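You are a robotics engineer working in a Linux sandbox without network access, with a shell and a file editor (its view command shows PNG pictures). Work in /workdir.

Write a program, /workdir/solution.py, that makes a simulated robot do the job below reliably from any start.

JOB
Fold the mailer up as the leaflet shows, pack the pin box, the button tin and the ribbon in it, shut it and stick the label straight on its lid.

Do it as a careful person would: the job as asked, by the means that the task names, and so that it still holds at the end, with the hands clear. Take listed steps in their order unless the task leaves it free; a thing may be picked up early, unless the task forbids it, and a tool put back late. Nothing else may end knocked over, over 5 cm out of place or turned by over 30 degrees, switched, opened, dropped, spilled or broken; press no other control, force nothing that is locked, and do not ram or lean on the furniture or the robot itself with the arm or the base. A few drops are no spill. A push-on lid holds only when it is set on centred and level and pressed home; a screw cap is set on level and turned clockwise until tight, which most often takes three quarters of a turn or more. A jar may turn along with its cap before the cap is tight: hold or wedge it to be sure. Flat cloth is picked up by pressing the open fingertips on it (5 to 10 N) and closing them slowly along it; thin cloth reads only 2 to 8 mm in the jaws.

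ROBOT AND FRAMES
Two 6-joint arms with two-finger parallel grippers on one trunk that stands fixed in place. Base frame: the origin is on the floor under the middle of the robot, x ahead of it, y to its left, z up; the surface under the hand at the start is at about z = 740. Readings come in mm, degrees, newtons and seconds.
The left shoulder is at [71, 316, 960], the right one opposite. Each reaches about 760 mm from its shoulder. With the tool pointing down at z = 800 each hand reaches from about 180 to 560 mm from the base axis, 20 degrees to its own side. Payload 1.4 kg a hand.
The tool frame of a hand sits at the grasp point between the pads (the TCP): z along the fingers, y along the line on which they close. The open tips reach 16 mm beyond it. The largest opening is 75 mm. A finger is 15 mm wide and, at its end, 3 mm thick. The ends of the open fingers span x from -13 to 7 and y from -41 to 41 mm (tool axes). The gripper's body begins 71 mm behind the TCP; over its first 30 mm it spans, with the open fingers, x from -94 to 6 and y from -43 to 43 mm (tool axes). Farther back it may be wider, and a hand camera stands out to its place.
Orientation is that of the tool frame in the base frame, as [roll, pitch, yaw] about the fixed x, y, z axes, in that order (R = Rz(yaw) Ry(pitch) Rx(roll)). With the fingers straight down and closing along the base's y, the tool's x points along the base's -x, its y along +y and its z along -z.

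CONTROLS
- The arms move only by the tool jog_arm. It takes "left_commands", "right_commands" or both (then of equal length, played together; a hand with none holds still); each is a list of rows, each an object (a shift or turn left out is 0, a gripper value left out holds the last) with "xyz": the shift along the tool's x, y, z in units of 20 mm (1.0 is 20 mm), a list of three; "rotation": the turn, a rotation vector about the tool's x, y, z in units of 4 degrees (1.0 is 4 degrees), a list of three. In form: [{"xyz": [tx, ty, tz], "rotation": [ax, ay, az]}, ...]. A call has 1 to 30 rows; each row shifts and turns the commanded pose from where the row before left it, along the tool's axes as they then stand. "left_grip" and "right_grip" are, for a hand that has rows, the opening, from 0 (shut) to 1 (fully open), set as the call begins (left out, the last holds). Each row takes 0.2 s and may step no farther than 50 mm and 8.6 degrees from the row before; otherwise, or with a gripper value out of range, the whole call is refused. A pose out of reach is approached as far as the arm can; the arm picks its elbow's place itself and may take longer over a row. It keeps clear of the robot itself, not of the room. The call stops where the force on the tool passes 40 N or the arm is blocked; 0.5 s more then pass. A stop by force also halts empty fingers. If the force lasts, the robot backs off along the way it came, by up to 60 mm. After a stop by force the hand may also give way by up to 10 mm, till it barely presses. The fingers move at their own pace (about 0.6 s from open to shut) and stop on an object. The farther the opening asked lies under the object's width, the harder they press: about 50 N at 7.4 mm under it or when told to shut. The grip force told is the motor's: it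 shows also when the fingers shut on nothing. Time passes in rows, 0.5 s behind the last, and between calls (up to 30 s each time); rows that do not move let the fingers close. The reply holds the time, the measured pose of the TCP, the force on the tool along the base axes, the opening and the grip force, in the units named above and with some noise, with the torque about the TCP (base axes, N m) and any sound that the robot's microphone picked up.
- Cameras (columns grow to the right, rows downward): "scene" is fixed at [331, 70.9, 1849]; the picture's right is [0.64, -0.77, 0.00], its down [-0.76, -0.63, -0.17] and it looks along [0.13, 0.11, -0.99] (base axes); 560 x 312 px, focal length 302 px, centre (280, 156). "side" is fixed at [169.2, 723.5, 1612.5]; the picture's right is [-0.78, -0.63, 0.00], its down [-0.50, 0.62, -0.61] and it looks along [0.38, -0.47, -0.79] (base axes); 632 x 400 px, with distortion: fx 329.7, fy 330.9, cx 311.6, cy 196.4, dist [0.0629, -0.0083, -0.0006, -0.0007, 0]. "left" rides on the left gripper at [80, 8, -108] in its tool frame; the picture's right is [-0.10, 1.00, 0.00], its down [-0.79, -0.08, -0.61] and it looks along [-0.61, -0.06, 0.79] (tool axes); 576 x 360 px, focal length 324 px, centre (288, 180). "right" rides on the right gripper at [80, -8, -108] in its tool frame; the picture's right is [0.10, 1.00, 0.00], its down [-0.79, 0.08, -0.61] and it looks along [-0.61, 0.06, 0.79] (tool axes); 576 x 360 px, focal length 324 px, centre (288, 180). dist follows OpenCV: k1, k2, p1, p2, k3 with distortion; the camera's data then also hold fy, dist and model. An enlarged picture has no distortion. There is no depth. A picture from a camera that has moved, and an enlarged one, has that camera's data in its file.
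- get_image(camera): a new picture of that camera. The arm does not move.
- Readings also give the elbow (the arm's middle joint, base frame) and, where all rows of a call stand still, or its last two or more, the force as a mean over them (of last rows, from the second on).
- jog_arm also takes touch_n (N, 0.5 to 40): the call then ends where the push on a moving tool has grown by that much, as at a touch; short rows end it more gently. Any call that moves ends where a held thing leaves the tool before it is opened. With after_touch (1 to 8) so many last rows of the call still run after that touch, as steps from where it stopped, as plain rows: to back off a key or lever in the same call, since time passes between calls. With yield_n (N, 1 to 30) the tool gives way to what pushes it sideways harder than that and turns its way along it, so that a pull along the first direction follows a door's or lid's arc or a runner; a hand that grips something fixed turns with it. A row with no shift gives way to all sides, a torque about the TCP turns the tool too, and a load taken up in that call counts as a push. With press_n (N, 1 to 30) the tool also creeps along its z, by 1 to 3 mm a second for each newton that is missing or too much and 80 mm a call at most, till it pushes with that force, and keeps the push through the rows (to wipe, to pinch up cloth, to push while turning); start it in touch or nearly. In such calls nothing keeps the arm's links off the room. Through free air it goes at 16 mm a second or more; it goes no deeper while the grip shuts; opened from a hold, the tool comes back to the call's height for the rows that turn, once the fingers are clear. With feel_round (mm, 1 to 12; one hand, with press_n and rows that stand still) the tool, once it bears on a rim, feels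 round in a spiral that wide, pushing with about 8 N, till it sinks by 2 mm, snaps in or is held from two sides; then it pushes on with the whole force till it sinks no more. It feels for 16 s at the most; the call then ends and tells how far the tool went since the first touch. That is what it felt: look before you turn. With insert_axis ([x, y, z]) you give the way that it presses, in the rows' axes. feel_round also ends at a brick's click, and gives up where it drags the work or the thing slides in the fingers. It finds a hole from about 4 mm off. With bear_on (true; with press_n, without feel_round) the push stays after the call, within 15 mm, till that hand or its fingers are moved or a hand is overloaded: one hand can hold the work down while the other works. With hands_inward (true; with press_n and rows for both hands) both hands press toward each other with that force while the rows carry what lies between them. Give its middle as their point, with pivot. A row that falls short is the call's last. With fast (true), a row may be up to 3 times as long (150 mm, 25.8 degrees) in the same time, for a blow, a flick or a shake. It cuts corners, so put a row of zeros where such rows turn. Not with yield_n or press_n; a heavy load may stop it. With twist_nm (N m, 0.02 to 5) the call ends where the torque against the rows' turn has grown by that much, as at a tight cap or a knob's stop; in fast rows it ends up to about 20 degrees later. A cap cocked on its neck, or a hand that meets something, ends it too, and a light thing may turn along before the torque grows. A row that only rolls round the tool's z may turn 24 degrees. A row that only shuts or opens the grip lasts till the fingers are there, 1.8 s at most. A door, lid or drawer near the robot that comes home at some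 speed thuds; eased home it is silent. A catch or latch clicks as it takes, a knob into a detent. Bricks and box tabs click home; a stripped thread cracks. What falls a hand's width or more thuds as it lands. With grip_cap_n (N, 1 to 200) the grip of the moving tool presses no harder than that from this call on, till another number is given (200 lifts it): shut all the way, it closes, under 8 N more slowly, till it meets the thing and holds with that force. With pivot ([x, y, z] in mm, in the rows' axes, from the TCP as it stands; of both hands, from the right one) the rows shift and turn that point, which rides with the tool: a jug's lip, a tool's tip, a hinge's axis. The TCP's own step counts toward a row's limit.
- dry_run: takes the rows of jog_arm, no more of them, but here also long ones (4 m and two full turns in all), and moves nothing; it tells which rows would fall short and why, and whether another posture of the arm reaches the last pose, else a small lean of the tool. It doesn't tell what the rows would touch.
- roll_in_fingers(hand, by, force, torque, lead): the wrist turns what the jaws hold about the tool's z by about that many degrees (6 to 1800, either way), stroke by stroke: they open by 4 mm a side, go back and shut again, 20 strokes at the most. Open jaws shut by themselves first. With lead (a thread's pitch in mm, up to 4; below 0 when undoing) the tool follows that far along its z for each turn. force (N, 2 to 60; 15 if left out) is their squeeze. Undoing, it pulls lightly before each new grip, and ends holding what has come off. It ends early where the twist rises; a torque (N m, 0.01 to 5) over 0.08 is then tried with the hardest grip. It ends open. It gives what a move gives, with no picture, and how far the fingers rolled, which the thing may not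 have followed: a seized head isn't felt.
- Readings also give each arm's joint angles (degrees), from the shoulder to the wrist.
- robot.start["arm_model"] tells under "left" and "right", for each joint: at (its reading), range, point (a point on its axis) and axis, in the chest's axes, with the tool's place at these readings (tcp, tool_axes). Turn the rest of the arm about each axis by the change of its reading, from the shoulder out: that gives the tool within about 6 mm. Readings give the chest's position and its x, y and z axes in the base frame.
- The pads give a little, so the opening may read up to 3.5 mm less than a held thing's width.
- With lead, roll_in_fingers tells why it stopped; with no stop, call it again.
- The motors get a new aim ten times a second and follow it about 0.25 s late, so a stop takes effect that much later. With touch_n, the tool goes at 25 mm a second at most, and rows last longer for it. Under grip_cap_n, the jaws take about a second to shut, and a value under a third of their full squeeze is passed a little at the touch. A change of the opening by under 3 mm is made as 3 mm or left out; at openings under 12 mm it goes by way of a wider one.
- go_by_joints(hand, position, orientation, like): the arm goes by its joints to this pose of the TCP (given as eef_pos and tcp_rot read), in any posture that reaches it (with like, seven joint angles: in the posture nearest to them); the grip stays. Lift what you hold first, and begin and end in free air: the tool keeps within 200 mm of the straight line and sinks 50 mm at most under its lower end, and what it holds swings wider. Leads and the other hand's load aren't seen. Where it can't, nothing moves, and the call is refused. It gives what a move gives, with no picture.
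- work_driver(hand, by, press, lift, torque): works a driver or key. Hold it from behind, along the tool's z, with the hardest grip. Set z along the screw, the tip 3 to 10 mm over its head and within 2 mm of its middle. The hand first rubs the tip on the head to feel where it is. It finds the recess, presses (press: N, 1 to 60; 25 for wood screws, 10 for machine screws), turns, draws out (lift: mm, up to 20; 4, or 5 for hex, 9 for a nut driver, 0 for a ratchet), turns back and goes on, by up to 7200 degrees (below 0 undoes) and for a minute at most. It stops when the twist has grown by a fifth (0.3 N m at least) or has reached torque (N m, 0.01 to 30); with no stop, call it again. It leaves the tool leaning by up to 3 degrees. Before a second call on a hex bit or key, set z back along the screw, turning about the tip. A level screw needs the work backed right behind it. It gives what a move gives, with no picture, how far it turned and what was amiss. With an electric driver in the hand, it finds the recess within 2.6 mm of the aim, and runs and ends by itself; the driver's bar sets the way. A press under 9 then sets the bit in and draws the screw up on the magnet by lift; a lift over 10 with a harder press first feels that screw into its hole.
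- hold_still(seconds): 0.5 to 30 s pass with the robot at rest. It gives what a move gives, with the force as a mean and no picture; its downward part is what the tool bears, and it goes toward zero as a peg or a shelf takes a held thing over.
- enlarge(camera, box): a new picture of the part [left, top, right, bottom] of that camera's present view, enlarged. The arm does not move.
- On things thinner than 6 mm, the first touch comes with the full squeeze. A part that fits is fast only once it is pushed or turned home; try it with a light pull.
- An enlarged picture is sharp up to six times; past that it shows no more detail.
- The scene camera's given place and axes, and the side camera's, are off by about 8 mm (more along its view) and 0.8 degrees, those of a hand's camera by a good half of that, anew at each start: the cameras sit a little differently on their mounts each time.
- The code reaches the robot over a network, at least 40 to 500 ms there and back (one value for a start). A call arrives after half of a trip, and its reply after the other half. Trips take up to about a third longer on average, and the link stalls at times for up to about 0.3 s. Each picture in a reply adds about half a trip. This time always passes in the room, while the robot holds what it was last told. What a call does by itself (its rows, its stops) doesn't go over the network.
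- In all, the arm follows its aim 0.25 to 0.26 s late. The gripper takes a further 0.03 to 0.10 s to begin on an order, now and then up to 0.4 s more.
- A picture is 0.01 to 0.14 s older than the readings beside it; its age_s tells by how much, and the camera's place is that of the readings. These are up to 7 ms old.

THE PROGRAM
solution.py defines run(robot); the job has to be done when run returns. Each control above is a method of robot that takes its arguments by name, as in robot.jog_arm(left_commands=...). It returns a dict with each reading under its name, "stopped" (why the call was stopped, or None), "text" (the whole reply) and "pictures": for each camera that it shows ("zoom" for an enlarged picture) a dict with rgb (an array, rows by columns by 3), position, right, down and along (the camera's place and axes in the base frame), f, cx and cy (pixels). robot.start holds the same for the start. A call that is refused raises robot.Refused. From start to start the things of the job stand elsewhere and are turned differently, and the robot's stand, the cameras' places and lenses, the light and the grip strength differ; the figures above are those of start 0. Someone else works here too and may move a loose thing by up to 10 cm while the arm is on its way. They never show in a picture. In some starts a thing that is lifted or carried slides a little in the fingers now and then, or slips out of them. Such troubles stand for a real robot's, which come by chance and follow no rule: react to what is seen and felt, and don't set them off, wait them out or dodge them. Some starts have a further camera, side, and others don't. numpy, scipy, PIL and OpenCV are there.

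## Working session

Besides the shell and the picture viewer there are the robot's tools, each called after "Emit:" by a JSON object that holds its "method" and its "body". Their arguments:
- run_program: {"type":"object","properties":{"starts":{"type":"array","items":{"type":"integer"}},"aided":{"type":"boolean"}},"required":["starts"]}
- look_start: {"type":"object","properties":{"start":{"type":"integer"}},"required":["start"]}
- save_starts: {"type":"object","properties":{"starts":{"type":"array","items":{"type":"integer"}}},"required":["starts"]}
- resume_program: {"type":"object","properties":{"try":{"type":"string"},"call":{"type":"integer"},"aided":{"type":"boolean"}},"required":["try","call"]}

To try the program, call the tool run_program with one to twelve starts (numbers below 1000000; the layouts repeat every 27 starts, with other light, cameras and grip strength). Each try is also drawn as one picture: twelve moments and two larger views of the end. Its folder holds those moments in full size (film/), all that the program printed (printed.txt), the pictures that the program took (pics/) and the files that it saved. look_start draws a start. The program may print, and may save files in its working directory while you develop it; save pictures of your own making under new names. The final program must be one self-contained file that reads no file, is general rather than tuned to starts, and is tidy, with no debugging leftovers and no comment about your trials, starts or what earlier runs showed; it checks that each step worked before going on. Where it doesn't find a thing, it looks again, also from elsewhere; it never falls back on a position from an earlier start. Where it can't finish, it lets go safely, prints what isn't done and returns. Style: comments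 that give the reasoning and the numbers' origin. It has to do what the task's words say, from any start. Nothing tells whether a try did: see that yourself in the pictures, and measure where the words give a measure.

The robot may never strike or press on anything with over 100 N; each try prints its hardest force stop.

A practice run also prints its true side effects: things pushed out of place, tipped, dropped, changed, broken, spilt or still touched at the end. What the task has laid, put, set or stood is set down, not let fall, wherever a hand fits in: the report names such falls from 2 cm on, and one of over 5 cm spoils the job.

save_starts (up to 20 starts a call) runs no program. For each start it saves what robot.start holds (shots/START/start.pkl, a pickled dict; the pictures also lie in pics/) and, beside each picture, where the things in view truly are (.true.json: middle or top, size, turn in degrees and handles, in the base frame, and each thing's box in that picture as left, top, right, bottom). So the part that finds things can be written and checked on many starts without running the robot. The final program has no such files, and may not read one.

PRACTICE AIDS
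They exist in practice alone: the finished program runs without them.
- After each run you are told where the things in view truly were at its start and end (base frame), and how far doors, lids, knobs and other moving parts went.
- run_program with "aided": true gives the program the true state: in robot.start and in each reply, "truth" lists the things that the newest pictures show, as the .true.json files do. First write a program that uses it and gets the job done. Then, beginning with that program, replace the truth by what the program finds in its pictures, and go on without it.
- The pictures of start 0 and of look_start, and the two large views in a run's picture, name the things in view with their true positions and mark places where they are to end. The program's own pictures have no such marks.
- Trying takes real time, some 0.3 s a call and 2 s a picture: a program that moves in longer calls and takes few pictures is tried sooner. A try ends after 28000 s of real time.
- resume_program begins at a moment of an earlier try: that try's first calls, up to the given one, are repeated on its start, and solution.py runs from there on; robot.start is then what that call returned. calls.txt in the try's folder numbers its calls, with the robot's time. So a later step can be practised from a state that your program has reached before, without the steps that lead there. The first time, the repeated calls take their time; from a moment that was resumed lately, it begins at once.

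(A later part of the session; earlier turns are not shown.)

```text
truly, at the start (base frame, mm): mailer middle [416.0, 38.0, 741.0], turned -100.0 degrees; pin box middle [428.0, 415.0, 756.0], turned 110.0 degrees; mailer inside top [420.0, 37.0, 743.0], turned -100.0 degrees; button tin middle [503.0, 434.0, 756.0], turned 92.0 degrees; ribbon middle [352.0, 397.0, 756.0], turned 124.0 degrees; label middle [557.0, -227.0, 815.0], turned -108.0 degrees; mailer left inner wall middle [449.0, 226.0, 741.0], turned to -0.0 degrees (shut 90.0, open 0.0); parts board middle [428.0, 415.0, 744.0], turned 104.0 degrees; mailer left wall top middle [443.0, 194.0, 741.0], turned to -0.0 degrees (shut 90.0, open 0.0); mailer left front ear middle [358.0, 161.0, 741.0], turned to -0.0 degrees (shut 90.0, open 0.0); mailer left outer wall middle [437.0, 160.0, 741.0], turned to -0.0 degrees (shut 90.0, open 0.0); mailer left back ear middle [512.0, 134.0, 741.0], turned to 0.0 degrees (shut 90.0, open 0.0); mailer right inner wall middle [383.0, -150.0, 741.0], turned to -0.0 degrees (shut 90.0, open 0.0); mailer front wall middle [338.0, 52.0, 741.0], turned to 0.0 degrees (shut 90.0, open 0.0); mailer right wall top middle [389.0, -117.0, 741.0], turned to -0.0 degrees (shut 90.0, open 0.0); mailer left lid wing middle [589.0, 114.0, 741.0], turned to 0.0 degrees (shut 90.0, open 0.0)
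truly, at the end (base frame, mm): mailer middle [428.0, 74.0, 741.0], turned -92.0 degrees; pin box middle [419.0, 25.0, 751.0], turned -6.0 degrees; mailer inside top [432.0, 74.0, 743.0], turned -92.0 degrees; button tin middle [444.0, 75.0, 751.0], turned 162.0 degrees; ribbon middle [417.0, 121.0, 751.0], turned -163.0 degrees; label middle [431.0, 69.0, 802.0], turned -92.0 degrees; parts board middle [427.0, 415.0, 744.0], turned 104.0 degrees; label feeder middle [598.0, -240.0, 777.0], turned -108.0 degrees; mailer left wall top middle [430.0, 164.0, 802.0], turned to 93.2 degrees (shut 90.0, open 0.0); mailer right wall top middle [425.0, -16.0, 803.0], turned to 89.8 degrees (shut 90.0, open 0.0); mailer left front ear middle [402.0, 165.0, 771.0], turned to 89.4 degrees (shut 90.0, open 0.0); mailer left outer wall middle [430.0, 167.0, 772.0], turned to 89.6 degrees (shut 90.0, open 0.0); mailer right outer wall middle [425.0, -20.0, 772.0], turned to 89.5 degrees (shut 90.0, open 0.0); mailer right front ear middle [397.0, -15.0, 771.0], turned to 89.4 degrees (shut 90.0, open 0.0); mailer left inner wall middle [430.0, 160.0, 772.0], turned to 86.1 degrees (shut 90.0, open 0.0); mailer left lid wing middle [432.0, 154.0, 778.0], turned to 95.6 degrees (shut 90.0, open 0.0)
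truly, parts that move: mailer left inner wall turns from 90 (shut) to 0 (open) degrees: -0 at the start, -0 to 135.8 on the way, 86.1 at the end; mailer left wall top turns from 90 (shut) to 0 (open) degrees: -0 at the start, -0 to 94.9 on the way, 93.2 at the end; mailer left front ear turns from 90 (shut) to 0 (open) degrees: -0 at the start, -0 to 149 on the way, 89.4 at the end; mailer left outer wall turns from 90 (shut) to 0 (open) degrees: -0 at the start, -0.1 to 90.4 on the way, 89.6 at the end; mailer left back ear turns from 90 (shut) to 0 (open) degrees: 0 at the start, -46.8 to 131.1 on the way, 89.4 at the end; mailer right inner wall turns from 90 (shut) to 0 (open) degrees: -0 at the start, -0.3 to 125.8 on the way, 89.5 at the end; mailer front wall turns from 90 (shut) to 0 (open) degrees: 0 at the start, 0 to 129.6 on the way, 89.2 at the end; mailer right wall top turns from 90 (shut) to 0 (open) degrees: -0 at the start, -0.1 to 91 on the way, 89.8 at the end
Done: the mailer is folded, packed, shut and labelled.

start 1105: the program ran to its end; ended at 2151 s after 1294 calls; force stops 0; side effects: none; picture: runs/103_start1105/film.png
truly, at the start (base frame, mm): mailer middle [311.0, -24.0, 741.0], turned -106.0 degrees; pin box middle [561.0, 228.0, 756.0], turned -4.0 degrees; mailer inside top [315.0, -25.0, 743.0], turned -106.0 degrees; button tin middle [548.0, 151.0, 756.0], turned -22.0 degrees; ribbon middle [575.0, 305.0, 756.0], turned 10.0 degrees; label middle [328.0, -337.0, 815.0], turned -68.0 degrees; mailer right outer wall middle [277.0, -143.0, 741.0], turned to -0.0 degrees (shut 90.0, open 0.0); mailer right back ear middle [355.0, -153.0, 741.0], turned to 0.0 degrees (shut 90.0, open 0.0); mailer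 back wall middle [388.0, -46.0, 741.0], turned to -0.0 degrees (shut 90.0, open 0.0); mailer right wall top middle [267.0, -176.0, 741.0], turned to -0.0 degrees (shut 90.0, open 0.0); mailer right front ear middle [205.0, -109.0, 741.0], turned to -0.0 degrees (shut 90.0, open 0.0); mailer right inner wall middle [258.0, -207.0, 741.0], turned to -0.0 degrees (shut 90.0, open 0.0); mailer front wall middle [235.0, -2.0, 741.0], turned to 0.0 degrees (shut 90.0, open 0.0); mailer right lid wing middle [433.0, -168.0, 741.0], turned to 0.0 degrees (shut 90.0, open 0.0); mailer lid middle [462.0, -68.0, 741.0], turned to -0.0 degrees (shut 90.0, open 0.0); mailer left back ear middle [417.0, 61.0, 741.0], turned to 0.0 degrees (shut 90.0, open 0.0)
truly, at the end (base frame, mm): mailer middle [443.0, 125.0, 741.0], turned -72.0 degrees; pin box middle [454.0, 80.0, 751.0], turned 14.0 degrees; mailer inside top [447.0, 127.0, 743.0], turned -72.0 degrees; button tin middle [457.0, 134.0, 751.0], turned 73.0 degrees; ribbon middle [419.0, 168.0, 751.0], turned 107.0 degrees; label middle [445.0, 122.0, 802.0], turned -74.0 degrees; label feeder middle [368.0, -321.0, 777.0], turned -68.0 degrees; mailer left wall top middle [416.0, 211.0, 802.0], turned to 93.9 degrees (shut 90.0, open 0.0); mailer left outer wall middle [415.0, 214.0, 772.0], turned to 89.6 degrees (shut 90.0, open 0.0); mailer left front ear middle [389.0, 203.0, 771.0], turned to 89.4 degrees (shut 90.0, open 0.0); mailer left lid wing middle [420.0, 203.0, 778.0], turned to 92.8 degrees (shut 90.0, open 0.0); mailer left inner wall middle [417.0, 208.0, 772.0], turned to 85.5 degrees (shut 90.0, open 0.0); mailer left back ear middle [442.0, 219.0, 770.0], turned to 89.4 degrees (shut 90.0, open 0.0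); mailer lid middle [443.0, 125.0, 800.0], turned to 91.5 degrees (shut 90.0, open 0.0); mailer front wall middle [396.0, 110.0, 772.0], turned to 89.2 degrees (shut 90.0, open 0.0); mailer tuck flap middle [399.0, 111.0, 771.0], turned to 88.1 degrees (shut 90.0, open 0.0)
truly, parts that move: mailer right outer wall turns from 90 (shut) to 0 (open) degrees: -0 at the start, -0.1 to 90.5 on the way, 89.6 at the end; mailer right back ear turns from 90 (shut) to 0 (open) degrees: 0 at the start, -22.3 to 147.7 on the way, 89.4 at the end; mailer back wall turns from 90 (shut) to 0 (open) degrees: -0 at the start, -0 to 151.5 on the way, 91.3 at the end; mailer right wall top turns from 90 (shut) to 0 (open) degrees: -0 at the start, -0 to 94.9 on the way, 93.8 at the end; mailer right front ear turns from 90 (shut) to 0 (open) degrees: -0 at the start, -5.4 to 144.1 on the way, 89.4 at the end; mailer right inner wall turns from 90 (shut) to 0 (open) degrees: -0 at the start, -0 to 134.8 on the way, 85.5 at the end; mailer front wall turns from 90 (shut) to 0 (open) degrees: 0 at the start, 0 to 121 on the way, 89.2 at the end; mailer right lid wing turns from 90 (shut) to 0 (open) degrees: 0 at the start, 0 to 159.6 on the way, 94.6 at the end
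Done: the mailer is folded, packed, shut and labelled.

start 1106: the program ran to its end; ended at 2720 s after 1405 calls; force stops 0; side effects: none; picture: runs/103_start1106/film.png
truly, at the start (base frame, mm): mailer middle [271.0, -105.0, 741.0], turned -96.0 degrees; pin box middle [510.0, 151.0, 756.0], turned 166.0 degrees; mailer inside top [275.0, -106.0, 743.0], turned -96.0 degrees; button tin middle [537.0, 224.0, 756.0], turned 148.0 degrees; ribbon middle [483.0, 78.0, 756.0], turned 180.0 degrees; label middle [378.0, -409.0, 815.0], turned -104.0 degrees; mailer right back ear middle [337.0, -224.0, 741.0], turned to 0.0 degrees (shut 90.0, open 0.0); mailer back wall middle [350.0, -113.0, 741.0], turned to -0.0 degrees (shut 90.0, open 0.0); mailer right lid wing middle [417.0, -225.0, 741.0], turned to 0.0 degrees (shut 90.0, open 0.0); mailer lid middle [427.0, -121.0, 741.0], turned to -0.0 degrees (shut 90.0, open 0.0); mailer right outer wall middle [258.0, -229.0, 741.0], turned to -0.0 degrees (shut 90.0, open 0.0); mailer right wall top middle [255.0, -262.0, 741.0], turned to -0.0 degrees (shut 90.0, open 0.0); mailer right inner wall middle [251.0, -295.0, 741.0], turned to -0.0 degrees (shut 90.0, open 0.0); mailer tuck flap middle [501.0, -129.0, 741.0], turned to -0.0 degrees (shut 90.0, open 0.0); mailer right front ear middle [182.0, -208.0, 741.0], turned to -0.0 degrees (shut 90.0, open 0.0); mailer left back ear middle [360.0, -3.0, 741.0], turned to 0.0 degrees (shut 90.0, open 0.0)
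truly, at the end (base frame, mm): mailer middle [371.0, 80.0, 741.0], turned -94.0 degrees; pin box middle [362.0, 32.0, 751.0], turned 171.0 degrees; mailer inside top [375.0, 80.0, 743.0], turned -94.0 degrees; button tin middle [390.0, 81.0, 751.0], turned -127.0 degrees; ribbon middle [366.0, 129.0, 751.0], turned -66.0 degrees; label middle [372.0, 79.0, 802.0], turned -94.0 degrees; mailer left wall top middle [378.0, 170.0, 802.0], turned to 93.2 degrees (shut 90.0, open 0.0); label feeder middle [420.0, -419.0, 777.0], turned -104.0 degrees; mailer left front ear middle [350.0, 172.0, 771.0], turned to 89.4 degrees (shut 90.0, open 0.0); mailer left outer wall middle [378.0, 173.0, 772.0], turned to 89.6 degrees (shut 90.0, open 0.0); mailer left inner wall middle [377.0, 166.0, 772.0], turned to 86.1 degrees (shut 90.0, open 0.0); mailer left lid wing middle [378.0, 160.0, 778.0], turned to 95.6 degrees (shut 90.0, open 0.0); mailer left back ear middle [405.0, 168.0, 770.0], turned to 89.4 degrees (shut 90.0, open 0.0); mailer lid middle [372.0, 80.0, 800.0], turned to 91.5 degrees (shut 90.0, open 0.0); mailer front wall middle [322.0, 84.0, 772.0], turned to 89.2 degrees (shut 90.0, open 0.0); mailer tuck flap middle [325.0, 83.0, 771.0], turned to 88.1 degrees (shut 90.0, open 0.0)
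truly, parts that move: mailer right back ear turns from 90 (shut) to 0 (open) degrees: 0 at the start, -40.7 to 144.8 on the way, 89.4 at the end; mailer back wall turns from 90 (shut) to 0 (open) degrees: -0 at the start, -0 to 152.3 on the way, 91.3 at the end; mailer right lid wing turns from 90 (shut) to 0 (open) degrees: 0 at the start, -1.4 to 163.1 on the way, 96.1 at the end; mailer lid turns from 90 (shut) to 0 (open) degrees: -0 at the start, -22.7 to 91.5 on the way, 91.5 at the end; mailer right outer wall turns from 90 (shut) to 0 (open) degrees: -0 at the start, -0.1 to 90.5 on the way, 89.6 at the end; mailer right wall top turns from 90 (shut) to 0 (open) degrees: -0 at the start, -0 to 94.7 on the way, 93.8 at the end; mailer right inner wall turns from 90 (shut) to 0 (open) degrees: -0 at the start, -0 to 134.9 on the way, 85.5 at the end; mailer tuck flap turns from 90 (shut) to 0 (open) degrees: -0 at the start, -0 to 131.2 on the way, 88.1 at the end
Done: the mailer is folded, packed, shut and labelled.
```

```bash
cd /workdir && cp -r src old/src_103 && cat b.sh && cat exp.py && wc -l src/*.py && ./ov 103 | head -120
```

```text
cd /workdir; cat src/base.py src/arm.py src/shape.py src/see.py src/box.py src/fit.py src/find.py src/plan.py src/work.py src/cal.py src/move.py src/fold.py src/pack.py src/lid.py src/label.py src/main.py > /tmp/all.py; if [ "$1" = final ]; then grep -v "#dev$" /tmp/all.py > solution.py; else cat /tmp/all.py src/dev.py exp.py > solution.py; fi; python3 -m py_compile solution.py
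STOP = None
   224 src/arm.py
   173 src/base.py
    65 src/box.py
   114 src/cal.py
   117 src/dev.py
    98 src/find.py
   139 src/fit.py
   389 src/fold.py
   145 src/label.py
   131 src/lid.py
    53 src/main.py
   229 src/move.py
   202 src/pack.py
    95 src/plan.py
   227 src/see.py
    68 src/shape.py
   505 src/work.py
  2974 total
1080 c1.1 B B>> B>>> ^rI ^lI F F F B> rfe rbe lfe>> lbe up.l up.r roll.r[B82] roll.l pin s s pin !!(823) left hand out of reach, approached as far as the arm c !(an arm was stopped on its way @do>se) pin pin pin tin ribbon rw lw flap shut lay press Done
1081 c1.1 B B B>>>>>> ^rI>> ^lI F F B rfe rbe lfe> lbe up.l up.r> roll.r[B79] roll.l pin s s pin tin ribbon ribbon rw lw> flap shut lay press Done
1083 c1.09 B B B ^rI ^lI>> ^lI F F F>>>> B> rfe> rbe !(the hands have no room for it @make_) rbe> lfe> lbe up.l up.r roll.r[B79] roll.l !!(843) stopped in row 16 (left hand): the force on the tool p !(the hand could not get astride the s) roll.l !!(916) stopped in row 2 (left hand): the force on the tool pa !!(921) stopped in row 3 (left hand): the force on the tool pa pin !(the mailer was moved @do>begin bench) pin !(the mailer was moved @do>begin bench) pin !(the mailer was moved @do>begin bench) pin> tin ribbon rw lw flap shut lay>> press Done
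1085 c1.35 B B B B B B>>>>>> ^rI ^lI F F F>>>> B> rfe rbe>> lfe> lbe up.l up.r roll.r[B82] roll.l pin tin ribbon rw lw flap shut lay press Done
1095 c1.14 B>>>> B B B ^rI ^lI F F F B rfe> rbe> lfe lbe up.l> up.r> roll.r[B81] roll.l pin tin ribbon rw lw flap shut lay press Done
1096 c1.27 B B B ^rI>>>> ^lI F F F B> rfe> rbe> lfe lbe> up.l up.r> roll.r[B82] roll.l> pin tin ribbon rw lw flap shut lay !!(1159) right hand out of reach, approached as far as the arm !(an arm was stopped on its way @lay>g) !!(1165) right hand out of reach, approached as far as the arm press Done
1097 c1.22 B B>>>>>> B B>>>> ^rI ^lI F F F B rfe> rbe lfe lbe up.l up.r roll.r[B83] roll.l pin tin ribbon ribbon rw lw flap shut lay press Done
1100 c0.91 B B B ^rI>>>>> ^lI F F B> rfe> rbe> lfe> lfe lbe up.l up.r> roll.r[B77]> roll.l> pin tin ribbon rw lw flap shut lay press Done
1101 c1.08 B B B ^rI>>>> ^lI F F B> rfe rbe lfe> lbe up.l up.r> roll.r[B83]> roll.l pin tin ribbon rw> lw flap shut lay press Done
1103 c1.15 B B B B B>>>>>> ^rI ^lI F F B rfe rbe lfe> lbe up.l up.r roll.r[B81] roll.l pin tin ribbon rw lw flap shut lay press Done
1105 !!(17) left hand out of reach, approached as far as the arm ca !!(21) left hand out of reach, approached as far as the arm ca c1.02 B B B B ^rI>>>>>> ^lI F F B rfe> rbe> lfe lbe up.l up.r> roll.r[B81] roll.l pin s s pin !(the pin box was moved @do>last_look ) pin tin ribbon rw lw flap shut lay>> press Done
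1106 !!(5) left hand out of reach, approached as far as the arm can !!(9) left hand out of reach, approached as far as the arm can !!(25) left hand out of reach, approached as far as the arm ca !!(29) left hand out of reach, approached as far as the arm ca !!(39) left hand out of reach, approached as far as the arm ca c0.94 B B B>> ^rI>>>> ^lI F>> F F>> F F>> B rfe> rbe lfe> lbe up.l up.r roll.r[B83] roll.l pin s s pin tin ribbon ribbon rw lw flap shut lay press Done
```

```bash
cd /workdir && cat src/base.py src/see.py
```

```text
import contextlib
import copy
import functools
import itertools
import re

import numpy as np
import cv2
from scipy import ndimage
from scipy.optimize import least_squares
from scipy.spatial import cKDTree
from scipy.spatial.transform import Rotation as Rot

X, Y, Z = np.eye(3)


class Trouble(Exception):
    """A step that could not be done; the text says which."""


class NoRoom(Trouble):
    """No way to do a step was found, wherever the mailer might be put."""


class Moved(Trouble):
    """A thing is no longer where it was seen, and has not been touched."""


# ---------------------------------------------------------------------------------------------- geometry

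def vec(*a):
    return np.array(a, float)


def unit(a):
    a = np.asarray(a, float)
    return a / np.linalg.norm(a)


def sin(deg):
    return np.sin(np.radians(deg))


def cos(deg):
    return np.cos(np.radians(deg))


def way(deg):
    return vec(cos(deg), sin(deg), 0)


def heading(v):
    return np.degrees(np.arctan2(v[1], v[0]))


def wrap(deg, period=360):
    return (deg + period / 2) % period - period / 2


def turn(axis, deg):
    return cv2.Rodrigues(unit(axis) * np.radians(deg))[0]


def rotvec(R):
    return Rot.from_matrix(R).as_rotvec()


def pose(p, R=np.eye(3)):
    T = np.eye(4)
    T[:3, :3], T[:3, 3] = R, p
    return T


def nudge(x):
    """A small pose change from six numbers: mm and a rotation vector in degrees."""
    return pose(x[:3], cv2.Rodrigues(np.radians(x[3:6]))[0])


def inv(T):
    return pose(-T[:3, :3].T @ T[:3, 3], T[:3, :3].T)


def apply(T, pts):
    return np.asarray(pts, float) @ T[:3, :3].T + T[:3, 3]


def shifted(T, by):
    return pose(T[:3, 3] + by, T[:3, :3])


def about(point, axis, deg):
    R = turn(axis, deg)
    return pose(point - R @ np.asarray(point, float), R)


def axes(z, x=None, y=None):
    """Tool axes with the fingers along z, and x or y as near as can be to the given one."""
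    z = unit(z)
    x = np.cross(y, z) if x is None else np.asarray(x, float)
    x = unit(x - z * (z @ x))
    return np.column_stack([x, np.cross(z, x), z])


def between(A, B, t):
    R = A[:3, :3] @ cv2.Rodrigues(t * rotvec(A[:3, :3].T @ B[:3, :3]))[0]
    return pose(A[:3, 3] + t * (B[:3, 3] - A[:3, 3]), R)


def gap(A, B):
    return np.linalg.norm(A[:3, 3] - B[:3, 3]), np.degrees(np.linalg.norm(rotvec(A[:3, :3].T @ B[:3, :3])))


def cross(a, b):
    """np.cross for rows of three, without its overhead."""
    return a[..., [1, 2, 0]] * b[..., [2, 0, 1]] - a[..., [2, 0, 1]] * b[..., [1, 2, 0]]


class Chain:
    """The arm's six joints, from robot.start["arm_model"] (its third entry is a dummy)."""
    REAL = [0, 1, 3, 4, 5, 6]
    # Rough masses (kg) of upper arm, forearm, the two wrist links and the gripper of an arm this size.
    MASS = np.triu(np.tile([1.2, 1.0, 0.45, 0.35, 0.6], (6, 1)), -1)

    def __init__(self, model, chest):
        self.q0 = np.array(model['at'])[self.REAL]
        self.axis = np.array([unit(a) for a in np.array(model['axis'])[self.REAL]])
        self.point = np.array(model['point'])[self.REAL] + chest
        self.lo, self.hi = np.array(model['range'])[self.REAL].T
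        self.tool = pose(np.array(model['tcp']) + chest, Rot.from_matrix(np.array(model['tool_axes']).T).as_matrix())
        self.K = np.array([[[0, -a[2], a[1]], [a[2], 0, -a[0]], [-a[1], a[0], 0]] for a in self.axis])
        self.KK = self.K @ self.K

    def joints(self, q):
        """Tool pose, and each joint's axis and point, at these angles."""
        a = np.radians(q - self.q0)[:, None, None]
        Rs = np.eye(3) + np.sin(a) * self.K + (1 - np.cos(a)) * self.KK
        R, t, ax, pt = np.eye(3), np.zeros(3), [], []
        for Ri, w, p in zip(Rs, self.axis, self.point):
            ax.append(R @ w)
            pt.append(R @ p + t)
            R = R @ Ri
            t = pt[-1] - R @ p
        return pose(t, R) @ self.tool, np.array(ax), np.array(pt)

    def fk(self, q):
        return self.joints(q)[0]

    def weight(self, q):
        """Torque of the arm's own weight on each joint (N m)."""
        T, ax, pt = self.joints(q)
        middles = np.vstack([(pt[1:4] + pt[2:5]) / 2, pt[5], apply(T, [-44, 0, -90])])
        lever = self.MASS @ middles - self.MASS.sum(1)[:, None] * pt
        return 9.81e-3 * (cross(lever, -Z) * ax).sum(1)

    def ik(self, T, q, lever=200):
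        """Joint angles for T near q, and what is left of the error (mm; a turn counts at this lever)."""
        q, last = np.array(q, float), np.inf
        for i in range(40):
            F, ax, pt = self.joints(q)
            e = np.r_[T[:3, 3] - F[:3, 3], lever * cv2.Rodrigues(T[:3, :3] @ F[:3, :3].T)[0].ravel()]
            left = np.linalg.norm(e)
            if left < 0.05 or (i > 8 and left > 0.995 * last):
                break
            last = left
            J = np.vstack([cross(ax, F[:3, 3] - pt).T, lever * ax.T])
            damp = lever ** 2 / 400 * np.eye(6)
            dq = np.degrees(np.linalg.solve(J.T @ J + damp, J.T @ e))
            pinned = ((q <= self.lo) & (dq < 0)) | ((q >= self.hi) & (dq > 0))
            if pinned.any():
                J[:, pinned] = 0
                dq = np.degrees(np.linalg.solve(J.T @ J + damp, J.T @ e))
            q = np.clip(q + dq * min(1, 25 / (np.abs(dq).max() + 1e-9)), self.lo, self.hi)
        return q, left


# ---------------------------------------------------------------------------------------------- pictures

TABLE = 740.0
CARD = 3.0


class Picture:
    def __init__(self, data):
        self.rgb, self.f, self.centre = data['rgb'], data['f'], vec(data['cx'], data['cy'])
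        R = Rot.from_matrix(np.column_stack([data['right'], data['down'], data['along']])).as_matrix()
        self.T = pose(data['position'], R)
        self.size = vec(*self.rgb.shape[1::-1])

    def pixels(self, pts):
        p = apply(inv(self.T), pts)
        return self.centre + self.f * p[..., :2] / np.maximum(p[..., 2:], 1)

    def rays(self, px):
        px = np.asarray(px, float)
        return np.concatenate([(px - self.centre) / self.f, np.ones(px.shape[:-1] + (1,))], -1)

    def on_level(self, px, z):
        d = self.rays(px) @ self.T[:3, :3].T
        return self.T[:3, 3] + d * (z - self.T[2, 3]) / np.minimum(d[..., 2:], -0.02)

    def logs(self):
        return np.log(cv2.GaussianBlur(self.rgb.astype(np.float32), (0, 0), 0.7) + 12).transpose(2, 0, 1)

    def tealness(self):
        """Over 0.2 on the card, under -0.1 on the wood, in light and in shadow."""
        im = cv2.GaussianBlur(self.rgb.astype(np.float32), (0, 0), 0.7)
        return ((im[..., 1] + im[..., 2]) / 2 - im[..., 0]) / (im.mean(2) + 15), im

    def evidence(self):
        """1 on teal card, -1 on bare wood, 0 on whatever may hide either."""
        t, im = self.tealness()
        return np.float32(t > 0.2) - ((t < -0.15) & (im.mean(2) > 50))

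    def card_edges(self):
        """Points (to a fraction of a pixel) where card borders on wood: there the red is half way up."""
        t, im = self.tealness()
        k = np.ones((5, 5), np.uint8)
        near = (cv2.dilate(np.uint8(t > 0.2), k) & cv2.dilate(np.uint8((t < -0.05) & (im.mean(2) > 70)), k)) > 0
        hi, lo = cv2.dilate(im[..., 0], k), cv2.erode(im[..., 0], k)
        s, out = im[..., 0] - (hi + lo) / 2, []
        for dy, dx in ((0, 1), (1, 0)):
            cut = np.s_[:s.shape[0] - dy, :s.shape[1] - dx]
            a, b = s[cut], s[dy:, dx:]
            y, x = np.nonzero((a * b < 0) & near[cut] & (np.abs(a - b) > 0.12 * (hi - lo)[cut]))
            w = a[y, x] / (a[y, x] - b[y, x])
            out.append(np.c_[x + dx * w + 0.5, y + dy * w + 0.5])
        return np.vstack(out)

    def edges(self):
        """Rays to where teal card borders on anything redder (there the red is half way up), and which way that lies."""
        t, im = self.tealness()
        k, red = np.ones((5, 5), np.uint8), im[..., 0]
        hi, lo = cv2.dilate(red, k), cv2.erode(red, k)
        slope = np.dstack([ndimage.gaussian_filter(red, 1.3, order=order) for order in ((0, 1), (1, 0))])
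        s, px, normals = red - (hi + lo) / 2, [], []
        for dy, dx in ((0, 1), (1, 0)):
            cut = np.s_[:s.shape[0] - dy, :s.shape[1] - dx]
            a, b, steep = s[cut], s[dy:, dx:], (hi - lo > 18) & (np.abs(slope[..., dy]) > np.abs(slope[..., dx]))
            y, x = np.nonzero((a * b < 0) & steep[cut] & (np.abs(a - b) > 0.12 * (hi - lo)[cut]))
            w = a[y, x] / (a[y, x] - b[y, x])
            px.append(np.c_[x + dx * w + 0.5, y + dy * w + 0.5])
            normals.append(slope[y, x] / np.linalg.norm(slope[y, x], axis=1, keepdims=True))
        px, normals = np.vstack(px), np.vstack(normals)

        def across(image, *steps):
            return np.array([ndimage.map_coordinates(image, (px + d * normals - 0.5).T[::-1], order=1, mode='nearest') for d in steps])

        # The wood's hue bleeds up to 5 pixels into shaded card, so teal counts from that far in if no other edge lies between.
        teal, inside = across(t, -2.5, -4, -6), across(red, -2.5, -4, -6)
        unbroken = np.ptp(inside, axis=0) < (across(red, 2)[0] - inside.min(0)) / 4
        borders = (teal.max(0) > 0.17) & (across(t, 1, 2.5).min(0) < 0.4 * teal.max(0)) & (unbroken | (teal[0] > 0.25))
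        some = np.random.default_rng(0).permutation(np.flatnonzero(borders))[:900]
        return self.rays(px[some]), normals[some]


# ---------------------------------------------------------------------------------------------- the blank
# The mailer's frame: origin on the table under the middle of the floor panel, x (u) to the right along the long
# side, y (v) toward the lid, z up. The cut was measured from pictures of the flat blank, in mm.

def quarter(cu, cv, r, a0, a1):
    return [(cu + r * cos(a), cv + r * sin(a)) for a in np.linspace(a0, a1, 7)]


def mirrored(half):
    return half + [(-u, v) for u, v in half[::-1]]


EAR = [(90.5, 52.3), (131, 52.9), (134.6, 56.6), (134.6, 92.2), (110, 106.6), (90.5, 107.9)]
WING = [(82.6, 112.8), (97.7, 116.6), (109.3, 124), (122.6, 137.3), (133.8, 152.8), (133.8, 179.7), (82.6, 197.4)]
FLAP = [(77.3, 205)] + quarter(55.3, 237, 22, 0, 90)
FRONT = quarter(0, -110, 10, 90, 0) + [(90.5, -110)]
SIDE = [(90.5, 49.6), (155, 50.4), (155, 46.3), (220.2, 43.2)]
OUTLINE = mirrored(FRONT + [(u, -v) for u, v in EAR[::-1] + SIDE] + SIDE[::-1] + EAR + [(90.5, 110.5), (82.6, 110.5)]
                   + WING + [(82.6, 205)] + FLAP)
SLOT = [(84.3, -11), (89.3, -11), (89.3, 11), (84.3, 11)]


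class Blank:
    """Signed distance from the flat blank's outline, and fits of pictures to it."""
    FINE, CORNER = 3, vec(320, 200)

    def __init__(self):
        mask = np.zeros((560 * self.FINE, 640 * self.FINE), np.uint8)
        for shape, value in ((OUTLINE, 1), (SLOT, 0), ([(-u, v) for u, v in SLOT], 0)):
            cv2.fillPoly(mask, [np.int32((np.array(shape) + self.CORNER) * self.FINE * 16 + 0.5)], value, shift=4)
        inside, outside = (cv2.distanceTransform(m, cv2.DIST_L2, cv2.DIST_MASK_PRECISE) for m in (mask, 1 - mask))
        self.field = cv2.GaussianBlur(outside - inside + 0.5, (0, 0), 1) / self.FINE

    def distance(self, pts):
        return ndimage.map_coordinates(self.field, ((pts[:, :2] + self.CORNER) * self.FINE).T[::-1], output=float, order=1, mode='nearest')

    def misfit(self, camera, rays):
        """How far edge rays pass the outline (of the card's top or bottom face), in mm as seen from 250 mm."""
        d, o = rays @ camera[:3, :3].T, camera[:3, 3]
        reach = [(z - o[2]) / np.minimum(d[:, 2:], -0.05) for z in (CARD, 0)]
        return np.minimum(*[self.distance(o + d * t) for t in reach]) * 250 / reach[0][:, 0]

    def find(self, pic):
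        """The blank's pose from a picture that shows most of it, and the share of edge points that agree."""
        n, parts, stats, _ = cv2.connectedComponentsWithStats(np.uint8(pic.tealness()[0] > 0.2))
        edges = pic.card_edges()
        if n < 2 or len(edges) < 50:
            return None, 0
        card = np.uint8(parts == 1 + np.argmax(stats[1:, 4]))
        edges = edges[cv2.dilate(card, np.ones((7, 7), np.uint8))[tuple(np.int32(edges).T[::-1])] > 0]
        pts = pic.on_level(edges, TABLE + CARD)[::max(1, len(edges) // 400)]
        middle = pic.on_level(np.argwhere(card)[::5, ::-1] + 0.5, TABLE + CARD).mean(0)
        best = None
        for yaw in range(0, 360, 20):
            x = np.r_[(middle - turn(Z, yaw) @ vec(0, 55, 0))[:2], yaw]      # the area's middle is at v = 55
            for scale in (15, 3):
                fit = least_squares(lambda x: self.distance(apply(inv(on_table(*x)), pts)), x, loss='cauchy', f_scale=scale, max_nfev=20)
                x = fit.x
            if best is None or fit.cost < best.cost:
                best = fit
        return on_table(*best.x), np.mean(np.abs(best.fun) < 4)

    def place_camera(self, camera, rays):
        """The camera pose (in the mailer's frame) near the given one that fits best, and the share that agrees."""
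        x = np.zeros(6)
        for scale in (12, 4, 1.5, 0.5):
            x = least_squares(lambda x: np.r_[self.misfit(camera @ nudge(x), rays), x * vec(1, 1, 1, 3, 3, 3) * scale / 40],
                              x, loss='cauchy', f_scale=scale, x_scale=[4, 4, 4, 1, 1, 1], max_nfev=25).x
        return camera @ nudge(x), np.abs(self.misfit(camera @ nudge(x), rays)) < 1


def on_table(x, y, yaw):
    return pose(vec(x, y, TABLE), turn(Z, yaw))


# ---------------------------------------------------------------------------------------------- calibration

TIP_CORNERS = np.array([[5.3, -39, 15.5], [5.3, 39, 15.5]])     # of the open fingers, toward the camera; tool axes


def fingertips(pics, mount):
    """Where the two open fingertips show. They alone stay dark in all pictures of a hand."""
    green = np.percentile([p.rgb[..., 1] for p in pics], 80, axis=0).astype(np.float32)
    c = apply(inv(mount), TIP_CORNERS)
    out = []
    for x, y in np.int32(pics[0].centre + pics[0].f * c[:, :2] / c[:, 2:]):
        cut = cv2.resize(green[y - 40:y + 50, x - 45:x + 45], None, fx=4, fy=4, interpolation=cv2.INTER_CUBIC)
        level = (np.percentile(cut, 2) + np.median(cut[:80])) / 2
        n, parts, stats, _ = cv2.connectedComponentsWithStats(np.uint8(cut < level))
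        if n < 2:
            return None
        rows, cols = np.nonzero(parts == 1 + np.argmax(stats[1:, 4]))
        top = rows < rows.min() + 8
        out.append([x - 45 + (cols[top].mean() + 0.5) / 4, y - 40 + (rows[top].mean() + 0.5) / 4])
    return np.array(out)


def adjust(blank, views, M):
    """Fit the blank's pose and each arm's errors (see Arm.corrected) to views {arm: pictures of the flat blank}.

    Gives these and the misfit that is left, which is about 1 where all is well."""
    seen, tips = {}, {}
    for arm, pics in views.items():
        tips[arm], seen[arm] = fingertips(pics, arm.mount), []
        for pic in pics:
            rays = pic.rays(pic.card_edges())
            rays = rays[::max(1, len(rays) // 350)]
            if len(rays) < 100:
                continue
            camera, good = blank.place_camera(inv(M) @ pic.T, rays)
            if good.mean() > 0.6:
                # What the view tells about its camera's pose, as a weight; play in the joints limits it.
                J = np.array([blank.misfit(camera @ nudge(e), rays[good]) - blank.misfit(camera @ nudge(-e), rays[good])
                              for e in 0.1 * np.eye(6)]).T / 0.2 / 0.6
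                spread = np.linalg.inv(J.T @ J + 1e-4 * np.eye(6)) + np.diag(vec(0.5, 0.5, 0.5, 0.12, 0.12, 0.12) ** 2)
                seen[arm].append((pic.q + FLEX * arm.chain.weight(pic.q), inv(camera), np.linalg.cholesky(np.linalg.inv(spread)).T))
        if len(seen[arm]) < 4:
            return M, [], np.inf
    # Expected sizes of the errors, from the robot's description: motor zeros in degrees, the mount, the base.
    usual = vec(1, 0.7, 0.7, 1.5, 2, 2, 5, 5, 8, 0.5, 0.5, 0.5, 4, 4, 4, 0.7, 0.7, 0.1)

    def unpack(x):
        return M @ pose([x[0], x[1], 0], turn(Z, x[2])), x[3:].reshape(len(seen), -1) * usual

    def residuals(x):
        blank_pose, errors = unpack(x)
        out = [x[3:]]
        for (arm, views_of_arm), e in zip(seen.items(), errors):
            offset, mount, base = arm.corrected(e)
            for q, camera, weight in views_of_arm:
                D = camera @ inv(blank_pose) @ base @ arm.chain.fk(q + offset) @ mount
                out.append(weight @ np.r_[D[:3, 3], np.degrees(cv2.Rodrigues(D[:3, :3])[0].ravel())])
            if tips[arm] is not None:
                c, pic = apply(inv(mount), TIP_CORNERS), views[arm][0]
                out.append((pic.centre + pic.f * c[:, :2] / c[:, 2:] - tips[arm]).ravel() / 0.4)
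        return np.concatenate(out)

    fit = least_squares(residuals, np.zeros(3 + len(usual) * len(seen)))
    for loss in ('soft_l1', 'cauchy'):
        fit = least_squares(residuals, fit.x, loss=loss, f_scale=2.5)
    M, errors = unpack(fit.x)
    return M, errors, np.percentile(np.abs(fit.fun), 75)
```

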